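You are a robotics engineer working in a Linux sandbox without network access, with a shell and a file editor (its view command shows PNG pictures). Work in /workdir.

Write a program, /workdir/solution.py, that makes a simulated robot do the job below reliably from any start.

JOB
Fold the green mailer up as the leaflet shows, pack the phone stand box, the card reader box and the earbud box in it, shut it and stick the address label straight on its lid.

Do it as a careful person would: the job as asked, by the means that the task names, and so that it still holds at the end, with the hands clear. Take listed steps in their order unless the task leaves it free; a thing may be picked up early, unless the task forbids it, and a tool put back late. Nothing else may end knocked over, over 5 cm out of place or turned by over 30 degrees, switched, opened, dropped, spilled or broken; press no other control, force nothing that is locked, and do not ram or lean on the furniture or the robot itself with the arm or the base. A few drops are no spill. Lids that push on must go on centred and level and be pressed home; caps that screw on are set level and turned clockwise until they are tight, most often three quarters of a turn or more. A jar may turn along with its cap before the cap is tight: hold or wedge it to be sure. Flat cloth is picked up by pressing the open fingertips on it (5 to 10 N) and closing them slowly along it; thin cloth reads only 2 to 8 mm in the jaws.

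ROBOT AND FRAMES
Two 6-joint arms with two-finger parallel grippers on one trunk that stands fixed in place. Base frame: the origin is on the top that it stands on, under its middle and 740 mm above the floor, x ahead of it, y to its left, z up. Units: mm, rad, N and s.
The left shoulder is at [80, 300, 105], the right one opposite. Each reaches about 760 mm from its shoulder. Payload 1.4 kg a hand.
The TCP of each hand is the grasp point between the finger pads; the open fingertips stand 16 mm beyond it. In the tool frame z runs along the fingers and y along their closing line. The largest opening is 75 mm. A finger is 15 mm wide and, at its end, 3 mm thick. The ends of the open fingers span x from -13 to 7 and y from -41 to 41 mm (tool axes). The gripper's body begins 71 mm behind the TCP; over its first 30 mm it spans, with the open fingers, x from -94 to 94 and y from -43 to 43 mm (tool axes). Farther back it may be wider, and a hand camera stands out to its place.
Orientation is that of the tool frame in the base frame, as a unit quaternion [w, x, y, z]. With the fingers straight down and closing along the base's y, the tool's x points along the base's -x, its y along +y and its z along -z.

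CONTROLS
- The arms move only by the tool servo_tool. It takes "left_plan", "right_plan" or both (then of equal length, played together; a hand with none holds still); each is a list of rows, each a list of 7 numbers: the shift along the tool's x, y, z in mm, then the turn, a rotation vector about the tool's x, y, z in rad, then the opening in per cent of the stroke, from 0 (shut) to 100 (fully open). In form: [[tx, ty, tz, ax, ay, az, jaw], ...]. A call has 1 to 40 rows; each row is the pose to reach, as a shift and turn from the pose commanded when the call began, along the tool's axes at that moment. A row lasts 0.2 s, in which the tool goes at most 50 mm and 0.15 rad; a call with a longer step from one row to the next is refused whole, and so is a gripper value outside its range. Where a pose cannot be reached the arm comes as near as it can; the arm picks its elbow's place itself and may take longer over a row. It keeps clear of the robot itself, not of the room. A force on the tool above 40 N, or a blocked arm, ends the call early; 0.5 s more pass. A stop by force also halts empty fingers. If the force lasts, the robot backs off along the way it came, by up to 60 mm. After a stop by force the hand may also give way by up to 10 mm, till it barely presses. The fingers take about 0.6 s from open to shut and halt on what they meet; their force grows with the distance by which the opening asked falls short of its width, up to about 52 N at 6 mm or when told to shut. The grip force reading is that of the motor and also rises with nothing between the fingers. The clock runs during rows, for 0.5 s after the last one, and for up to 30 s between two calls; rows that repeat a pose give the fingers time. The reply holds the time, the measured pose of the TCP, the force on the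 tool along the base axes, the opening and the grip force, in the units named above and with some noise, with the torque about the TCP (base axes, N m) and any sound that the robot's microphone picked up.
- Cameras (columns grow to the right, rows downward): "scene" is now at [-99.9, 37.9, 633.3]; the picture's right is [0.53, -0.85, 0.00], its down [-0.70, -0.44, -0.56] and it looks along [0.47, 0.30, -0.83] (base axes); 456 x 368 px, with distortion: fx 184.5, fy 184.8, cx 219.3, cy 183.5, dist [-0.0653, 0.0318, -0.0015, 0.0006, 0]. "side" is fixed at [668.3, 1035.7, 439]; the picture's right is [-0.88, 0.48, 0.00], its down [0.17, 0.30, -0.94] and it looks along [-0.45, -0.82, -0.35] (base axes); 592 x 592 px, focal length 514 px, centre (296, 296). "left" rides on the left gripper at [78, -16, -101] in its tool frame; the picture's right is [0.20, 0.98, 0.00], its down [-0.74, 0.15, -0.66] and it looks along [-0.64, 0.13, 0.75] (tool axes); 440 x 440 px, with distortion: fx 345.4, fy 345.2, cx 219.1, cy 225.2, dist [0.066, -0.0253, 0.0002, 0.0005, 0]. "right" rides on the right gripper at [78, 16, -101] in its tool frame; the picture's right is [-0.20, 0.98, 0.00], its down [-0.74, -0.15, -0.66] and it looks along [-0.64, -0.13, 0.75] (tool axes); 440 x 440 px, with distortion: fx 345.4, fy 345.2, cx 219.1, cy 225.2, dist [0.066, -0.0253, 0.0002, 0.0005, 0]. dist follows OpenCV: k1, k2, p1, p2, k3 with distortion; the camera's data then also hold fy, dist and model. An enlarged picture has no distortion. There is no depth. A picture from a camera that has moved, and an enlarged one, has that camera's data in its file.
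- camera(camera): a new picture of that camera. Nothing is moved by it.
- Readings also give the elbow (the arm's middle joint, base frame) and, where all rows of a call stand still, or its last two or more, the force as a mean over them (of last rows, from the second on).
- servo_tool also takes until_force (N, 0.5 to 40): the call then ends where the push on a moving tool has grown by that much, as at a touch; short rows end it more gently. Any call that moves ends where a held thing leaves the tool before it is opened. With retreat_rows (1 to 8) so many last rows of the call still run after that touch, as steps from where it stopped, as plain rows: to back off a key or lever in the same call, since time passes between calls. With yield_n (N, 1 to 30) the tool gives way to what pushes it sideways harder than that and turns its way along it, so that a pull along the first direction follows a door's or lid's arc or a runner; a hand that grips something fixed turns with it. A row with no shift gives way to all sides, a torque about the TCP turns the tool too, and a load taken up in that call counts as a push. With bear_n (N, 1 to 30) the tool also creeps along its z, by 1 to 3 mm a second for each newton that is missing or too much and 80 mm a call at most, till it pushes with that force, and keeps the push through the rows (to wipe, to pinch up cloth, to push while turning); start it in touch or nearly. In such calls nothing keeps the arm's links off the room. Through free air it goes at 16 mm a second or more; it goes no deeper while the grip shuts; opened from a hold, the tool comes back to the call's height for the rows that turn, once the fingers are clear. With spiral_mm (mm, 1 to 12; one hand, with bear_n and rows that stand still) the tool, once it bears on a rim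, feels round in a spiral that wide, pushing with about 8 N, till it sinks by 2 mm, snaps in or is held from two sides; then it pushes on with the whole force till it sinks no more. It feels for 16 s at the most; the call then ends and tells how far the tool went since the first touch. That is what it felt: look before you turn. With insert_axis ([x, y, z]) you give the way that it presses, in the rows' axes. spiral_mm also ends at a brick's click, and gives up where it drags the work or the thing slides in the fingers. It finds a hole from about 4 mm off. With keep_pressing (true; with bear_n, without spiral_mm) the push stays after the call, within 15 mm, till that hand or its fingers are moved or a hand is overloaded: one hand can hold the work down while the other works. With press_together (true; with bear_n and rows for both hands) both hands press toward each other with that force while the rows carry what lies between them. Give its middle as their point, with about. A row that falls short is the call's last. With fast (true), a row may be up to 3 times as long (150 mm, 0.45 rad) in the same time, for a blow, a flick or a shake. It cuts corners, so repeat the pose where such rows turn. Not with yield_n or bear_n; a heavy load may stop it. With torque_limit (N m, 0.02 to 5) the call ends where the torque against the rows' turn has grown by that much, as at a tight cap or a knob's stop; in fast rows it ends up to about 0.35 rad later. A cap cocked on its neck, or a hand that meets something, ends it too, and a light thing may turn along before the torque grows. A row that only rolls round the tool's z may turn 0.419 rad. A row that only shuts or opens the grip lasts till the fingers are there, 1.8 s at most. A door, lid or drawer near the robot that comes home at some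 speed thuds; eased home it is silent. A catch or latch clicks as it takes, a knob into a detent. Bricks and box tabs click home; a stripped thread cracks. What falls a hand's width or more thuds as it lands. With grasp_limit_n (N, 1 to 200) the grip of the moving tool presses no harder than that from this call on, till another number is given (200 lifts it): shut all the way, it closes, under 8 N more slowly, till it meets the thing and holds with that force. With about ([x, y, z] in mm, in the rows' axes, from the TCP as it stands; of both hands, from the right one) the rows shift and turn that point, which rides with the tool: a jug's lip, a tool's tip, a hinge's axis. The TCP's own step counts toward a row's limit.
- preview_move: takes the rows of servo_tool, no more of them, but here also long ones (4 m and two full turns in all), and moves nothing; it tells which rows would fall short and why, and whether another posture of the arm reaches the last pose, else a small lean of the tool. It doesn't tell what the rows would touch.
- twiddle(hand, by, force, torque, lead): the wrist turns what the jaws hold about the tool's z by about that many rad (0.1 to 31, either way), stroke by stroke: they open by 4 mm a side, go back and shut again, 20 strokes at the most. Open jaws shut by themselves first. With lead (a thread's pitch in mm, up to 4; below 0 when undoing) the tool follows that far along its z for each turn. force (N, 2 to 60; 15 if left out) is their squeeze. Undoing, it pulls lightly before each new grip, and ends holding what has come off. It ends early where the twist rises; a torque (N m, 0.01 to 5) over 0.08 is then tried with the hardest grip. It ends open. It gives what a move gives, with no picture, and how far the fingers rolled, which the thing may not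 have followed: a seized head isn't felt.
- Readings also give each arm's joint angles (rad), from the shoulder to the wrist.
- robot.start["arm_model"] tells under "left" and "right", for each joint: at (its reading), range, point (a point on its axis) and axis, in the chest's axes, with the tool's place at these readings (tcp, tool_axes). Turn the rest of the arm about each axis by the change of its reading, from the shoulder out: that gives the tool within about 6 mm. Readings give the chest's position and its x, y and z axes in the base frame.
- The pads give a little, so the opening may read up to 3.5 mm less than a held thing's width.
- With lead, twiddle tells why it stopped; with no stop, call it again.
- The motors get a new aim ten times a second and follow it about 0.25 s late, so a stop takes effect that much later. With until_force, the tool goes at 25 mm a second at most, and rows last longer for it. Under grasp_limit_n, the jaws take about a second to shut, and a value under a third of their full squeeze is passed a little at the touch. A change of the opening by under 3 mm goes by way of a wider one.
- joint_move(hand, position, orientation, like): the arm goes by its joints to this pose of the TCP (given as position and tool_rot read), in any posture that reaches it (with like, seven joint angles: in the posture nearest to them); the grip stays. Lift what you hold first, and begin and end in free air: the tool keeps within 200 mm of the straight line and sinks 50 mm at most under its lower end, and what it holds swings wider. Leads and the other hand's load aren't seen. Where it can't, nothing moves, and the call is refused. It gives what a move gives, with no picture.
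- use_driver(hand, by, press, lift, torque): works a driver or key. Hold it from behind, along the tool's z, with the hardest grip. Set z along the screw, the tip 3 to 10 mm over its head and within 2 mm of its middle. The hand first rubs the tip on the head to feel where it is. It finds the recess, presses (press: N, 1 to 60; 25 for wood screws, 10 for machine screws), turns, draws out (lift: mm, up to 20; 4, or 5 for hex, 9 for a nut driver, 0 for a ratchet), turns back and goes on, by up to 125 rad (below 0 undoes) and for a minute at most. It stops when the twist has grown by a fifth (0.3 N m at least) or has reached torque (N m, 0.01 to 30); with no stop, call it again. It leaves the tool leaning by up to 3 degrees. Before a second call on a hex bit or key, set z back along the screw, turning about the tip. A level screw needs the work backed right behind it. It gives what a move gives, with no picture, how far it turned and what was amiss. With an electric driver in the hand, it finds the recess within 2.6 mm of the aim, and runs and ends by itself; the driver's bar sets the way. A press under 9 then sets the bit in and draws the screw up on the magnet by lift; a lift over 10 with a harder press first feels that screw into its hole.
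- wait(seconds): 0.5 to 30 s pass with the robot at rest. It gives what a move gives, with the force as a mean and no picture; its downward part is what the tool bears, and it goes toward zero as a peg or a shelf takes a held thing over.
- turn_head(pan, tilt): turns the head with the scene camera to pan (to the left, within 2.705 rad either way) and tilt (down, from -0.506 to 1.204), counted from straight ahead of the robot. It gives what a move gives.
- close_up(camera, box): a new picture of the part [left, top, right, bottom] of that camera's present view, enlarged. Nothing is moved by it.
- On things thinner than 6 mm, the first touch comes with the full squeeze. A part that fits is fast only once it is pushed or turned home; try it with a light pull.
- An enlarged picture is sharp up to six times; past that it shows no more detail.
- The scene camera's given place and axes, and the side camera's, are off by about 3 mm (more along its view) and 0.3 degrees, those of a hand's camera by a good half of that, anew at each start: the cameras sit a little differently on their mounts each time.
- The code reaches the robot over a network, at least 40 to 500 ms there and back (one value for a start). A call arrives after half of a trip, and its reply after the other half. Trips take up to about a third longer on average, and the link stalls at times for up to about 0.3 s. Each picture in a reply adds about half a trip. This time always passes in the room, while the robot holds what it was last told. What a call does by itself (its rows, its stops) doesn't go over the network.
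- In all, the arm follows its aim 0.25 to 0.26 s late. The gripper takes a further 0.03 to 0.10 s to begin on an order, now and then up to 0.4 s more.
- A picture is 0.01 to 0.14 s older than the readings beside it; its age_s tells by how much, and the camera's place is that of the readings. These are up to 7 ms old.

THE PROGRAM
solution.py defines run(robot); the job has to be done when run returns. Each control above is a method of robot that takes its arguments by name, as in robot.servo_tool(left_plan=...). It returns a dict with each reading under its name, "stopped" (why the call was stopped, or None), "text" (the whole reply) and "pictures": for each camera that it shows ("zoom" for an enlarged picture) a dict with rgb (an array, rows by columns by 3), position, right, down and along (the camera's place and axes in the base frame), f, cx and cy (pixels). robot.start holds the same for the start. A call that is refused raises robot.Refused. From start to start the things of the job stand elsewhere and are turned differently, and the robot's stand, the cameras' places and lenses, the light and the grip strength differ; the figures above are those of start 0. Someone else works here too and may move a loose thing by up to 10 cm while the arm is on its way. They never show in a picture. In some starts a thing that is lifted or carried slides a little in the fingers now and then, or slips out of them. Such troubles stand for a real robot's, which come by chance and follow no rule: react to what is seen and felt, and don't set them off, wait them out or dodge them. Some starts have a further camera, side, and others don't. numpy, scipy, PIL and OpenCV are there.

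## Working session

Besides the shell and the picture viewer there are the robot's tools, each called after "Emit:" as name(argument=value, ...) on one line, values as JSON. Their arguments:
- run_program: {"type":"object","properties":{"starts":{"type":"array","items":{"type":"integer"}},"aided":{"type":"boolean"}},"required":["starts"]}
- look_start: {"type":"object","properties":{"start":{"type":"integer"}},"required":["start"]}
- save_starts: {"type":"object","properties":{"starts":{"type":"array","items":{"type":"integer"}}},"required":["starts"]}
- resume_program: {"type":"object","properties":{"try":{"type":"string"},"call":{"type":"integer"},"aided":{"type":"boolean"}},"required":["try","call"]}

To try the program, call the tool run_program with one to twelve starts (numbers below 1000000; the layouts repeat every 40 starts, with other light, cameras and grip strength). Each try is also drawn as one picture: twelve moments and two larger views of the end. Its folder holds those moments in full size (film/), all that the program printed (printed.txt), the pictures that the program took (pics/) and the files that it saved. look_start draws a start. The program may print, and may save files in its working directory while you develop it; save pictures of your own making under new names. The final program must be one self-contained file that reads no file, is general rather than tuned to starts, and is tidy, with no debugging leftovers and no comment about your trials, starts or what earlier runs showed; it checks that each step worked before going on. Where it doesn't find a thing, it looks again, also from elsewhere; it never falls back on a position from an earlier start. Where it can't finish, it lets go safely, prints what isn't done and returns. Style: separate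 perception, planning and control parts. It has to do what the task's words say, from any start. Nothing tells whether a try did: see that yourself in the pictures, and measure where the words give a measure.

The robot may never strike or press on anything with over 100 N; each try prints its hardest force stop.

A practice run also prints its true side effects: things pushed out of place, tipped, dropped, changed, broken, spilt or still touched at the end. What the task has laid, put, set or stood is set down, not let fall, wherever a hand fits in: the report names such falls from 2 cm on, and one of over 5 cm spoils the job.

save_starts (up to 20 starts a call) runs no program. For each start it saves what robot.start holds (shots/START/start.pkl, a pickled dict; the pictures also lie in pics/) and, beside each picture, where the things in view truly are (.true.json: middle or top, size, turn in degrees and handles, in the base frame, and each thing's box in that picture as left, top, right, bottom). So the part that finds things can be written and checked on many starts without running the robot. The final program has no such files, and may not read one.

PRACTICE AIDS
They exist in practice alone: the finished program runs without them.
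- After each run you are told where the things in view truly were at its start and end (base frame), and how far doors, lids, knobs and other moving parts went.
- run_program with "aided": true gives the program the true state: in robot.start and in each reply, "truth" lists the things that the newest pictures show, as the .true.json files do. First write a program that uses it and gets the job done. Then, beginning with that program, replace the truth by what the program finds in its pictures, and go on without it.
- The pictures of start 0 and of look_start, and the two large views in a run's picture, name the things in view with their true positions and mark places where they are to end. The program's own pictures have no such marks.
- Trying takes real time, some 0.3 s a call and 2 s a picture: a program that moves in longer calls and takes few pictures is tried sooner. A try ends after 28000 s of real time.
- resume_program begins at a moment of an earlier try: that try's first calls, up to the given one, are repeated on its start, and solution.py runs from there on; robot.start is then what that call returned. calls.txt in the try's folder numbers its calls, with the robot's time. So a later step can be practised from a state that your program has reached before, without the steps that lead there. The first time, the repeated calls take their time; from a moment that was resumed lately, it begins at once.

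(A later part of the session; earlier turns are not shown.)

```bash
cd /workdir; cat dev/x.py dev/e.py; sed -n 1,200p dev/p3_ctl.py
```

```text
# ---- dev experiment helper (aided)
import os
TN={'front':'front wall','back':'back wall','lid':'lid','tuck':'tuck flap'}
for t_,s_ in (('+','right'),('-','left')):
    for a_,b_ in (('front ear','front ear'),('back ear','back ear'),('outer','outer wall'),('top','wall top'),('inner','inner wall'),('wing','lid wing')): TN[a_+t_]=s_+' '+b_
class Proxy:
    clicks=0
    def __init__(s,robot): s.r=robot; s.n=0; s.start=robot.start; s.Refused=robot.Refused; s.tr={}; s.last=[]; s.t=0; s.note(robot.start)
    def note(s,r):
        T=r.get('truth') or []; s.truth=T; s.t=r.get('time_s',s.t)
        for t in T: s.tr[t['name'].replace('green mailer ','')]=t
        s.last=[t['name'].replace('green mailer ','') for t in T]
        for l in r.get('text','').splitlines():
            if 'heard' in l or 'sound' in l.lower() or 'click' in l: print('  SOUND',l[:100]); s.clicks+='click' in l
    def __getattr__(s,k):
        def f(**a): s.n+=1; r=getattr(s.r,k)(**a); s.note(r); return r
        return f
def ang(a): return ' '.join('%s=%.0f'%(k.replace('ront ear','e').replace('ack ear','e'),v) for k,v in a.items() if abs(v)>1.5)
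class XE(Eyes):
    TRUE=True; LOG=False
    def truth_angles(s): R=s.robot; return {n:R.tr[t]['now'] for n,t in TN.items() if t in R.last}
    def track(s,view,worked=()):
        R=s.robot; ta=s.truth_angles(); before=copy.deepcopy(s.belief)
        if 'TW' in globals():
            M=TW.body('floor'); s.expect(TW.angles(),0.7,place=flat_pose(*M[:2,3],yaw_of(M))@shift(TW.P.get('off',(0,0,0)))); s.belief.blur('mailer',[.3,.3,.003],slice(3)); return True
        t=time.time(); ok=Eyes.track(s,view,worked); met=s.belief.met; o=''; A=s.angles
        if 'green mailer' in R.last:
            m=R.tr['green mailer']; o='err %s %.1f t%.0f'%(np.round(s.place[:2,3]-m['centre'][:2]).astype(int),wrap(np.degrees(yaw_of(s.place))-m['yaw'],90),m.get('tilt',0))
        off={n:a for n,a in ta.items() if abs(A[n]-a)>6 and n[:3]!='top'}
        s.k=getattr(s,'k',0)+1; s.off={**{n:a for n,a in getattr(s,'off',{}).items() if n not in ta},**off}
        print('   see%d'%s.k,view.source,ok,'%d/%d'%(met.sum(),len(met)),o,'%.1fs'%(time.time()-t),*['%s=%.0f~%.0f(%.0f)'%(n.replace(' ear','e'),A[n],s.doubt(n),a) for n,a in off.items()])
        v=copy.copy(view); v.eye=None; v.known={}; v.smooth=v.shares=None
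        dump((v,before['mailer'],before.spread('mailer'),s.belief['mailer'],ta,ok,R.truth),'v%03d.pkl'%s.k)
        return ok
def fix(c):
    for d in (c.room.things,c.room.fixtures):
        for v in d.values(): Solid.__init__(v,v.pose,v.outline,v.low,v.high)
    c.room.__dict__.setdefault('filled',0); c.room.caution=0; c.failures=0; return c
def adapt(c):
    c.__dict__.setdefault('loose',['label',*ITEMS]); c.__dict__.setdefault('holding',None); c.__dict__.setdefault('done',[]); c.__dict__.setdefault('home',None); c.snapping=False; B=c.eyes.belief; B.__dict__.setdefault('met',np.zeros(0,bool)); B.__dict__.setdefault('sought',np.zeros(0,int))
    if 'slide' in c.done: c.done+=['settle']
class X(Job):
    @staticmethod
    def get(robot,verbose=1):
        P=Proxy(robot)
        if 'arm_model' in robot.start and robot.start.get('time_s',0)<2:
            c=X.__new__(X); A=Arms(P); Hands.__init__(c,A,XE(A)); c.loose=['label',*ITEMS]; c.done=[]; c.home=None; c.snapping=False; c.n=0; c.side=View(robot.start['pictures']['side']) if 'side' in robot.start['pictures'] else None
        else:
            t0=robot.start['time_s']; print('t0',t0)
            for f in sorted(glob.glob('/workdir/runs/*/ck_*.pkl'),key=lambda f:(abs(float(f.split('_')[-1][:-4])-t0)//3,-int(f.split('/')[3][:3])))[:12]:
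                c,P.n,P.tr=undump(f); e=max(np.abs(c.arms[h].q-np.array(robot.start[h+'_joint angles'])[JOINTS]).max() for h in HANDS)
                if e<.02: break
            else: raise Exception('no checkpoint')
            print('resumed',f); adapt(c)
        if 'TW' in globals():
            M=TW.body('floor'); c.eyes.belief.put('mailer',np.r_[M[:2,3],yaw_of(M),np.zeros(len(CARD_SHAPE.creases))],np.full(3+len(CARD_SHAPE.creases),.01)); c.expect(TW.angles(),.7)
            for h in HANDS: c.eyes.belief.put(h,0*Kinematics.SPREAD,Kinematics.SPREAD*.01)
            for n in TW.loose:
                if n in ITEMS and np.linalg.norm(TW.body(n)[:2,3]-M[:2,3])<30: c.room.filled=54; c.loose.remove(n)
                elif n in ITEMS: B=TW.body(n); c.eyes.belief.put(n,[*B[:2,3],yaw_of(B)],[1,1,.01])
            c.eyes.recall(c.eyes.belief); c.refresh(); X.look_round=X.look; c.first=os.environ['FROM']; c.side=None
        fix(c)
        c.robot=c.arms.robot=c.eyes.robot=P; c.verbose=verbose; c.room.__dict__.setdefault('filled',0); c.__dict__.setdefault('loose',['label',*ITEMS]); c.__dict__.setdefault('holding',None); return c
    def do(s,tag,f,*a,tries=4,go_on=False):
        if getattr(s,'first',None) in (tag,None): s.first=None
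        if tag in s.done or s.first: return
        try: s.attempt(f,*a,tries=tries)
        except Trouble:
            if not go_on: raise
            print('FAILED',tag)
        s.done.append(tag); s.obs(tag); P=s.robot; s.arms.wait(0.5)
        s.robot=s.arms.robot=s.eyes.robot=None
        dump((s,P.n,P.tr),'ck_%s_%.1f.pkl'%(tag.replace(' ','_'),P.t)); s.robot=s.arms.robot=s.eyes.robot=P
        M=s.room.place; print('DONE',tag,'call',P.n,'t=%.0f'%P.t,np.round(M[:2,3]),'%.0f'%np.degrees(yaw_of(M)),ang(s.angles))
    def look(s,*h,**k):
        Job.look(s,*h,**k); bad={n:a for n,a in getattr(s.eyes,'off',{}).items() if abs(s.angles[n]-a)>14}; s.eyes.off={}
        if bad and s.FIX: print('FIX',{n:'%.0f>%.0f'%(s.angles[n],a) for n,a in bad.items()}); s.expect(bad,2)
    FIX=True
    def way(s,hand,start,goal,openings,solids,balls,load=None):
        w=Job.way(s,hand,start,goal,openings,solids,balls,load)
        if not w:
            kin=s.arms[hand].kin; f=lambda q,o:'%.0f/%.0f'%(clearance(arm_balls(kin,q[None],o),solids)[0],robot_clearance(kin,arm_balls(kin,q[None],o),balls)[0])
            print('   noway',hand,np.round(np.degrees(start)),f(start,openings[0]),np.round(np.degrees(goal)),f(goal,openings[1]))
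            s.nw=getattr(s,'nw',0)+1; dump((hand,kin,start,goal,openings,solids,balls,load),'noway%d.pkl'%s.nw)
        return w
    def obs(s,tag):
        if 'TW' in globals(): return
        if tag[:4] in ('roll','wing','earb','tb','ti','labe'):
            P=apply(s.room.place,(0,0,60)); s.snap(P,150,tag); v=s.eyes.head_view(P,150); s.save({'rgb':v.rgb},'head'+tag); print('  TRUE',ang(s.eyes.truth_angles()))
    def tell(s,name):
        t=s.robot.tr.get({'label':'address label'}.get(name,name)); b=s.eyes.belief[name] if name in s.eyes.belief else None
        print('  ',name,'believed',None if b is None else np.round(b*[1,1,57.3]),'true',t and (np.round(t['centre']),t.get('yaw'),t.get('tilt')))
    def locate(s,name,*a): s.tell(name); Job.locate(s,name,*a); s.tell(name)
    def snap(s,P,half=100,tag=''):
        if s.side is None: return
        c=s.side; uv=c.project(np.array(P,float)); k=c.f[0]*half/apply(inv(c.pose),P)[2]
        try: r=s.arms.take(s.robot.close_up(camera='side',box=[int(uv[0]-k),int(uv[1]-k),int(uv[0]+k),int(uv[1]+k)]))
        except s.robot.Refused: return
        s.save(r['pictures']['zoom'],tag)
    def cam(s,cam,tag=''): s.save(s.arms.take(s.robot.camera(camera=cam))['pictures'][cam],tag)
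    def save(s,p,tag):
        s.n+=1; cv2.imwrite('s%02d_%s.png'%(s.n,tag.replace(' ','_')),(255*(p['rgb'][:,:,::-1]/255.)**0.7).astype(np.uint8))
    def trace(s,h,st,effort,lag):
        if not s.verbose: return
        if st.tag=='feel': print('  feel %.1f'%lag); return
        if s.snapping: s.snap(s.arms[h].tip,s.snapping,st.tag or '')
        A=s.arms; R=s.robot; a=A[h]; B=inv(s.room.place); now={n:R.tr[t]['now'] for n,t in TN.items() if t in R.last and (abs(R.tr[t]['now']-s.angles.get(n,0))>2.5 or abs(st.angles.get(n,0)-s.angles.get(n,0))>2.5)}
        m=R.tr.get('green mailer'); err=apply(B@a.pose,st.spot)-apply(st.pose,st.spot)
        print(' ',st.tag or '',np.round(apply(B@a.pose,st.spot)).astype(int),'e',np.round(err).astype(int),'f%.0f l%.1f'%(effort,lag),'w%.1f g%.0f'%(a.opening,a.grip),np.round(B[:3,:3]@a.force).astype(int),'M%s y%.0f t%.0f'%(np.round(apply(B,m['centre'])[:2]).astype(int),wrap(m['yaw']-np.degrees(yaw_of(s.room.place)),90),m.get('tilt',0)) if 'green mailer' in R.last else '',ang(now))
    def trial(s,h,st,tag):
        if 'TW' in globals() or s.robot is None: return
        for lim,down in ((12,22),):
            if s.robot.clicks: return
            s.step(h,[s.goal(st,opening=16)],hold=1,grasp_limit_n=200)
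            s.step(h,[Goal(opening=0)],hold=5,grasp_limit_n=lim); s.trace(h,st,lim,0)
            print('   ',s.arms.move({h:[Goal(shift(-10*EZ)@s.goal(st).pose,0,-down*EZ)]},step=2,hold=3)); s.trace(h,st,lim,down)
    def planned(s,plan):
        plan=Job.planned(s,plan)
        f=lambda T:'b%.0f d%.0f'%(bearing_of(T[:3,2]),np.degrees(np.arcsin(-T[2,2])))
        if s.verbose and isinstance(plan,Plan): print('PLAN',plan.hand,'%.1f'%plan.cost,f(plan.stations[0].pose),'->',f(plan.stations[-1].pose),'hold '+str(np.round(apply(plan.holder[-2].pose,(0,0,TIP))[:2]))+f(plan.holder[-2].pose) if plan.holder else '')
        return plan

import sys,traceback
def run(robot):
    out=sys.stdout; sys.stdout=open('log.txt','w',1)
    try: main(robot)
    except Exception as e: traceback.print_exc(limit=-3,file=sys.stdout); print(repr(e)[:100],file=out)
    finally: sys.stdout=out
def main(robot):
    c=(PX if 'PX' in globals() else X).get(robot,1)
    c.do('survey',c.survey)
    c.do('pf',c.lift,'front',45,tries=4)
    c.do('settle',c.settle_in)
    for t in '-+': c.do('pi'+t,c.lift,'inner'+t,20,tries=3)
    c.do('bend',c.stand_front)
    c.do('crease',c.lift_back)
    c.do('back',c.stand_back)
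    for n in ('front ear-','back ear-','front ear+','back ear+'): c.do(n,c.turn_ear,n)
    c.do('curl-',c.curl,'-')
    if 'turn-' in c.done and 'roll-' not in c.done and 'PX' not in globals():
        c.arms.move({h:[Goal(shift(70*EZ)@c.arms[h].aim)] for h in HANDS},step=10)
        c.expect({'back':55,'outer+':11,'inner+':62,'front ear+':57,'back ear+':35,'front':85},3,flat_pose(287,60,np.radians(-30)),slip=2); c.look(); c.obs('roll')
        c.done.remove('curl+')
        for k in range(3):
            if c.angles['back ear+']<68: c.do('again%d'%k,c.turn_ear,'back ear+',tries=2,go_on=True)
    c.snapping=70
    c.do('roll-',c.lock_side,'-',tries=1)
    c.snapping=False
    if not c.robot.clicks: return
    c.robot.clicks=0
    if c.angles['front ear+']<70: c.do('againf',c.turn_ear,'front ear+',tries=2,go_on=True)
    c.do('curl+',c.curl,'+')
    c.snapping=70
    c.do('roll+',c.lock_side,'+',tries=1)
    c.snapping=False
    if not c.robot.clicks: return
    for t in '+-': c.do('wing'+t,c.turn_wing,'wing'+t,tries=2,go_on=True)
    for n in ITEMS: c.do(n,c.pack,n,tries=2,go_on=True)
    c.do('tb',c.crease_lid,tries=1)
    c.do('present',c.present_feeder)
    c.snapping=110
    c.do('ti',c.shut_lid,tries=1)
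    c.do('label',c.stick_label,tries=1)


# ----------------------------------------------------------------------------
# Control, part 1: moving the arms
# ----------------------------------------------------------------------------

LAG = np.array([0.7, 3.0, 1.5, 10, 9.5, 8]) * 1e-3  # by how much friction keeps each turning joint behind its aim
NO_FORCE = np.zeros(3)


class Trouble(Exception):
    """A step did not work."""


def read_pose(reply, hand):
    w, x, y, z = reply[hand + "_tool_rot"]
    return pose(Rotation.from_quat([x, y, z, w]).as_matrix(), reply[hand + "_position"])


class Goal:
    """A true tool pose, a jaw opening, and the force that a spot of the tool is to exert there. None keeps what was."""

    def __init__(self, pose=None, opening=None, force=NO_FORCE, spot=(0, 0, TIP)):
        self.pose, self.opening, self.force, self.spot = pose, opening, force, spot


class Arm:
    """What is known of one arm: its readings, and the aim that it was last given."""

    def __init__(self, hand, start):
        self.hand = hand
        self.kin = Kinematics(start["arm_model"][hand], np.array(start["chest position"]))
        self.heading = np.zeros(6)
        self.q = self.kin.rest.copy()
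        self.read(start)
        self.aim_here()
        self.jaw = min(self.opening, FULL)
        self.mount = inv(self.read_pose) @ View(start["pictures"][hand]).pose

    def read(self, reply):
        q = np.array(reply[self.hand + "_joint angles"])[JOINTS]
        self.heading = np.clip(self.heading + (q - self.q) / 0.004, -1, 1)
        self.q, self.read_pose = q, read_pose(reply, self.hand)
        self.opening = reply[self.hand + "_gripper_width"]
        self.grip = reply[self.hand + "_finger_force"]
        self.force = np.array(reply[self.hand + "_force"])

    def aim_here(self):
        self.q_aim, self.sent = self.q.copy(), self.read_pose
        self.trim, self.drive, self.give = np.zeros((3, 6))

    @property
    def true_q(self):
        return self.q + self.kin.departure(self.q, self.heading)

    @property
    def pose(self):
        """Where the tool truly is."""
        return self.kin.forward(self.true_q)

    @property
    def aim(self):
        return self.kin.true_pose(self.q_aim)

    @property
    def tip(self):
        return apply(self.pose, (0, 0, TIP))

    def camera(self, q, heading, errors):
        """Where the hand's camera is at some readings, if the arm errs so."""
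        tool = self.kin.frame_for(errors) @ self.kin.as_read(q + self.kin.departure(q, heading, errors))
        return tool @ self.mount @ pose(rot(errors[27:30]), errors[24:27])

    def softness(self, spot):
        """The matrix that turns a force at a spot of the tool into the mm that it gives."""
        levers = self.kin.levers(self.q, spot)
        return levers.T @ (levers / STIFFNESS[:, None]) / 1000


class Arms:
    """Moves both arms along paths of true tool poses."""

    def __init__(self, robot):
        self.robot = robot
        self.arm = {hand: Arm(hand, robot.start) for hand in HANDS}
        self.reply = robot.start

    def __getitem__(self, hand):
        return self.arm[hand]

    def take(self, reply):
        self.reply = reply
        if "left_position" in reply:
            for arm in self.arm.values():
                arm.read(reply)
        return reply

    def wait(self, seconds):
        self.take(self.robot.wait(seconds=seconds))

    def move(self, paths, step=30.0, turn=0.12, hold=0, **options):
        """Runs paths {hand: [Goal, ...]} side by side in straight pieces. Returns None, or why the move ended early."""
        stops = {}
        for hand, path in paths.items():
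            arm = self.arm[hand]
            stops[hand] = [(arm.aim, arm.give, arm.jaw)]
            for goal in path:
                T, _, jaw = stops[hand][-1]
                T = T if goal.pose is None else goal.pose
                give = arm.kin.yielding(arm.kin.inverse(T), goal.force, goal.spot)
                stops[hand].append((T, give, jaw if goal.opening is None else goal.opening))
        rows = {hand: [] for hand in paths}
        for i in range(1, max(len(s) for s in stops.values())):
            ends = {hand: (s[min(i, len(s)) - 1], s[min(i, len(s) - 1)]) for hand, s in stops.items()}
            gaps = [gap(a[0], b[0]) for a, b in ends.values()]
            count = max(1, *(int(np.ceil(max(d / step, a / turn) - 1e-3)) for d, a in gaps))
            for hand, (a, b) in ends.items():
                for t in np.arange(1, count + 1) / count:
                    q = self.arm[hand].kin.inverse(blend(a[0], b[0], t))
                    rows[hand].append((q, a[1] + (b[1] - a[1]) * t, a[2] + (b[2] - a[2]) * t))
        return self.play({hand: r + r[-1:] * hold for hand, r in rows.items()}, **options)

    def play(self, rows, holding=False, **options):
        """Runs rows {hand: [(joint readings, the joints' give, opening), ...]} of equal length.

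        Where a thing leaves the fingers, they go on unless they are to keep holding it."""
        for _ in range(1000):
            rows = self.within_limits(rows)
            why = self.send({hand: each[:40] for hand, each in rows.items()}, **options)
            done = 40
            if why:
                if "left the tool" not in why or (holding and min(self.arm[hand].opening for hand in rows) < 0.8):
                    return why
                done = int(re.search(r"row (\d+)", why)[1])
                for hand, each in rows.items():
                    self.arm[hand].jaw = each[min(done, len(each)) - 1][2]
                done = max(min(done, len(each) - 1), 1)
            rows = {hand: each[done:] for hand, each in rows.items()}
            if not any(rows.values()):
                break
        return None

    def send(self, rows, **options):
        plans, last = {}, {}
        for hand, each in rows.items():
            arm, plans[hand + "_plan"] = self.arm[hand], []
            for q, give, jaw in each:
                arm.drive = np.clip(arm.drive + (q - arm.q_aim) / 0.003, -1, 1)
                arm.trim = arm.trim * np.exp(-np.abs(q - arm.q_aim).max())
                arm.q_aim, arm.give, arm.jaw = q, give, jaw
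                last[hand] = arm.kin.as_read(np.clip(q + give + arm.trim + LAG * arm.drive, arm.kin.low, arm.kin.high))
                D = inv(arm.sent) @ last[hand]
                plans[hand + "_plan"].append([*map(float, D[:3, 3]), *map(float, rotvec(D[:3, :3])), float(np.clip(100 * jaw / FULL, 0, 100))])
        reply = self.take(self.robot.servo_tool(**plans, **options))
        short = [line for line in reply["text"].splitlines() if "out of reach" in line or "short by" in line]
        for hand in rows:
            self.arm[hand].sent = last[hand]
            if reply["stopped"] or any(line.startswith(hand) for line in short):
                self.arm[hand].aim_here()
        return reply["stopped"] or (short[0] if short else None)

    def within_limits(self, rows):
        """The same rows, with more put in wherever a step would be too long."""
        def fill(a, b):
            share = 0
            for hand in rows:
                ends = np.array([a[hand][0] + a[hand][1], b[hand][0] + b[hand][1]])
                distance, angle = gap(*self.arm[hand].kin.forward(ends))
                share = max(share, distance / 38, angle / 0.105, np.abs(ends[0] - ends[1]).max() / 0.2)
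            if share <= 1:
                return [b]
            count = int(np.ceil(share))
            parts = [{h: tuple(u + (v - u) * i / count for u, v in zip(a[h], b[h])) for h in rows} for i in range(count + 1)]
            return [row for pair in zip(parts, parts[1:]) for row in fill(*pair)]

        done = [{hand: (self.arm[hand].q_aim, self.arm[hand].give, self.arm[hand].jaw) for hand in rows}]
        for row in zip(*rows.values()):
            done += fill(done[-1], dict(zip(rows, row)))
        return {hand: [row[hand] for row in done[1:]] for hand in rows}

    def settle(self, hands, tries=3, tolerance=0.8):
        """Trims the aims in free air until the tools stand where they are wanted."""
        for _ in range(tries):
            off = [self.arm[h] for h in hands if np.linalg.norm(self.arm[h].tip - apply(self.arm[h].aim, (0, 0, TIP))) > tolerance]
            if not off:
                break
            for arm in off:
                arm.trim = np.clip(arm.trim + 0.7 * (arm.q_aim - arm.q), -0.03, 0.03)
            self.play({arm.hand: [(arm.q_aim, arm.give, arm.jaw)] * 2 for arm in off})
```

```bash
cd /workdir; sed -n 330,464p dev/p6_work.py; ls runs | tail -12
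```

```text
            if why: print("   ", why[:90])
            self.trace(hand, down, 0, np.degrees(rotvec(arm.pose[:3, :3] @ seated[:3, :3].T) @ axis))
            return not why and arm.opening > (42 if rest < 10 else 8)

        for _ in range(4):
            reach, flat, roll = length * np.cos(np.radians(rest)), rest < 10, 3
            held = holds([rolled(3 * t, reach + 3, 0, t) for t in [0, 0, 0, *np.linspace(0, 1, 28 if flat else 6)]], 7)
            if held and flat:
                held = holds([rolled(a, arm.opening, share=t) for a, t in ((1.5, 0.5), (0, 0), (-1, -0.3))], 7, hold=3)
                pivot = pivot * EZ + apply(arm.pose, inner + first * (arm.opening + 2 - down.opening) / 2 * EY) * [1, 1, 0]
                held = held and holds([rolled(a, arm.opening + 2, share=t) for a, t in ((-1, -0.3), (-1, -0.3), (0, 0.3), (1, 1))], SQUEEZE)
            if held:
                roll = most
                held = holds([rolled(a, arm.opening + 2) for a in np.linspace(4, most, 13)], SQUEEZE if flat else 11, hold=6)
            if held:
                rest = max(rest, rest_after(most - 10 + np.degrees(np.arccos(min((arm.opening + 5.5) / length, 1)))))
            self.arms.move({hand: [rolled(roll, FULL, FULL, press=PRESS / 2), rolled(3, FULL, press=0)]}, step=6, turn=0.1, grasp_limit_n=200)
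            if not held or rest >= wanted:
                break
            pivot = by_crease - 2 * self.room.place[:3, :3] @ outward(name)
            self.step(hand, [Goal(shift(5 * EZ) @ arm.aim), Goal(shift(5 * EZ) @ rolled(3, FULL).pose), rolled(0, FULL, share=0, press=0)])
        self.step(hand, [Goal(shift(-65 * arm.aim[:3, 2]) @ arm.aim)], step=12)
        self.expect({name: rest}, 8 if held else 30, slip=4)

    def fold(self, plan, seconds, name, rest):
        """Pushes a panel along a plan, holds it there for a while, and eases it back to where it rests."""
        self.prepare(plan)
        effort, lag = self.follow(plan.hand, plan.stations[1:])
        if seconds:
            self.arms.wait(seconds)
        self.trace(plan.hand, plan.stations[-1], effort, lag)
        pushes = [s for s in plan.stations if s.push is not None][::-1]
        last = next((s for s in pushes if s.angles[name] < rest - 5), pushes[-1])
        back = pushes[1:pushes.index(last) + 1]
        R = self.room.place[:3, :3]
        goals = [self.goal(s, R @ s.push * effort * 0.7 * max(0, s.angles[name] - rest) / (pushes[0].angles[name] - rest)) for s in back]
        self.step(plan.hand, goals + [Goal(shift(-8 * R @ last.push) @ self.room.place @ last.pose)], step=14)
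        self.let_go()
        self.expect({name: rest}, 10, slip=4)

    def bend_tuck(self, plan):
        """Creases the tuck flap in the fingers."""
        hand, (above, astride, grip, *bending, loose, off) = plan.hand, plan.stations
        self.prepare(plan, 15)
        self.glance(hand)
        self.take_hold(hand, astride, grip, "tuck flap")
        self.carry(hand, bending[:4])
        self.carry(hand, bending[4:])
        self.step(hand, [self.goal(loose)], hold=1)
        self.step(hand, [self.goal(off)])
        self.carrier = None
        self.let_go()
        self.expect({name: off.angles.get(name, 0) for name in ("lid", "tuck")}, 8, slip=4)

    def tuck_in(self, plan, seconds):
        """Shuts the lid with the tuck flap inside the front wall, and holds it shut for a while."""
        hand, (near, *led, shut, off) = plan.hand, plan.stations
        self.prepare(plan)
        self.follow(hand, [near])
        for station in led:
            force = -EZ * np.interp(station.angles["lid"], (0, 12, 42, 71), (2, 5, 4, 1))
            self.step(hand, [self.goal(station, force)], step=8, turn=0.08)
            self.trace(hand, station, 0, 0)
        self.step(hand, [self.goal(shut), self.goal(shut, -4 * EZ)], step=6, hold=2)
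        self.arms.wait(seconds)
        self.trace(hand, shut, 0, 0)
        self.step(hand, [self.goal(shut), self.goal(off)], step=8)
        self.expect(SHUT, 5, slip=6)

    def take_label(self, plan):
        """Peels the label off the feeder. Tells whether it came."""
        hand, arm, source = plan.hand, self.arms[plan.hand], self.room.place @ label_source(self.room)
        self.prepare(Plan(0, hand, plan.stations))
        self.eyes.fit(self.eyes.hand_view(hand), "label")
        self.refresh()
        for station in plan.stations[:5]:
            station.pose = label_source(self.room) @ inv(source) @ self.room.place @ station.pose
        above, under, take, peeling, peeled = plan.stations[:5]
        self.step(hand, [self.goal(above)])
        self.arms.settle([hand])
        self.step(hand, [self.goal(under)], step=10)
        self.arms.settle([hand])
        self.step(hand, [self.goal(take, opening=16), self.goal(take)], step=3, hold=3, grasp_limit_n=200)
        self.trace(hand, take, 0, 0)
        self.step(hand, [self.goal(peeling)], step=3, hold=2)
        self.trace(hand, peeling, 0, 0)
        if apply(arm.aim, (0, 0, TIP))[2] - arm.tip[2] > 10:
            self.step(hand, [self.goal(take), self.goal(under), self.goal(above)], step=5)
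            return False
        self.step(hand, [self.goal(peeled)], step=8)
        self.trace(hand, peeled, 0, 0)
        return True

    def lay_label(self, plan):
        """Lays the label on the lid, and draws the finger from under it while the other hand holds it down."""
        hand, arm, (over, *laying, loose, drawn, off) = plan.hand, self.arms[plan.hand], plan.stations[5:]
        leg = self.leg(hand, over)
        load = apply(inv(plan.stations[2].pose) @ label_source(self.room), [(x, y, z) for x, y in rectangle(110, 102) for z in (0, -50)])
        self.make_way(other(hand), [self.room.sweep(hand, [over, *laying]), self.passage(leg) + [0, 0, 0, 50]])
        way = self.way(hand, arm.true_q, leg[1], (0, 0), self.room.solids(self.angles), [self.balls(other(hand))], load)
        if not way:
            raise Trouble("there is no free way for the label")
        self.check(self.arms.play({hand: way}))
        self.step(hand, [self.goal(laying[0])])
        self.arms.settle([hand])
        self.trace(hand, over, 0, 0)
        for station in laying[1:]:
            self.step(hand, [self.goal(station)], step=5)
            self.trace(hand, station, 0, 0)
        self.travel([self.leg(other(hand), plan.holder[-1])])
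        self.hold(other(hand), plan.holder, 10)
        for station in (loose, drawn, off):
            self.step(hand, [self.goal(station)], step=5)
            self.trace(hand, station, 0, 0)
        self.let_go()

    def roll(self, plan, tag):
        """Rolls an inner wall over and squeezes it against the outer one till its tabs are home."""
        hand, (*rolling, squeeze, loose, off) = plan.hand, plan.stations
        self.prepare(plan)
        self.follow(hand, rolling[:3], 5)
        if not self.holding:
            down = plan.holder[0]
            self.holding = down.press
            self.check(self.arms.move({self.holder: [self.goal(down, -share * down.press * EZ, 0) for share in (0.5, 1)]}, step=5, turn=0.06, hold=2))
            self.trace(self.holder, down, 0, 0)
        self.follow(hand, rolling[3:], 12)
        self.step(hand, [self.goal(squeeze), Goal(opening=0)], step=4, hold=3, grasp_limit_n=200)
        self.trace(hand, squeeze, 0, 0)
        self.trial(hand, squeeze, tag)
        self.step(hand, [self.goal(loose)], hold=1)
        self.trace(hand, loose, 0, 0)
        self.step(hand, [self.goal(off)])
        self.let_go()
        self.expect(side_at(self.angles, tag, 90, 180), 8, slip=4)
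059_start39
059_start4
059_start5
059_start6
060_start25
061_start25
062_start25
063_start25
064_start25
065_start25
066_start25
067_start25
```

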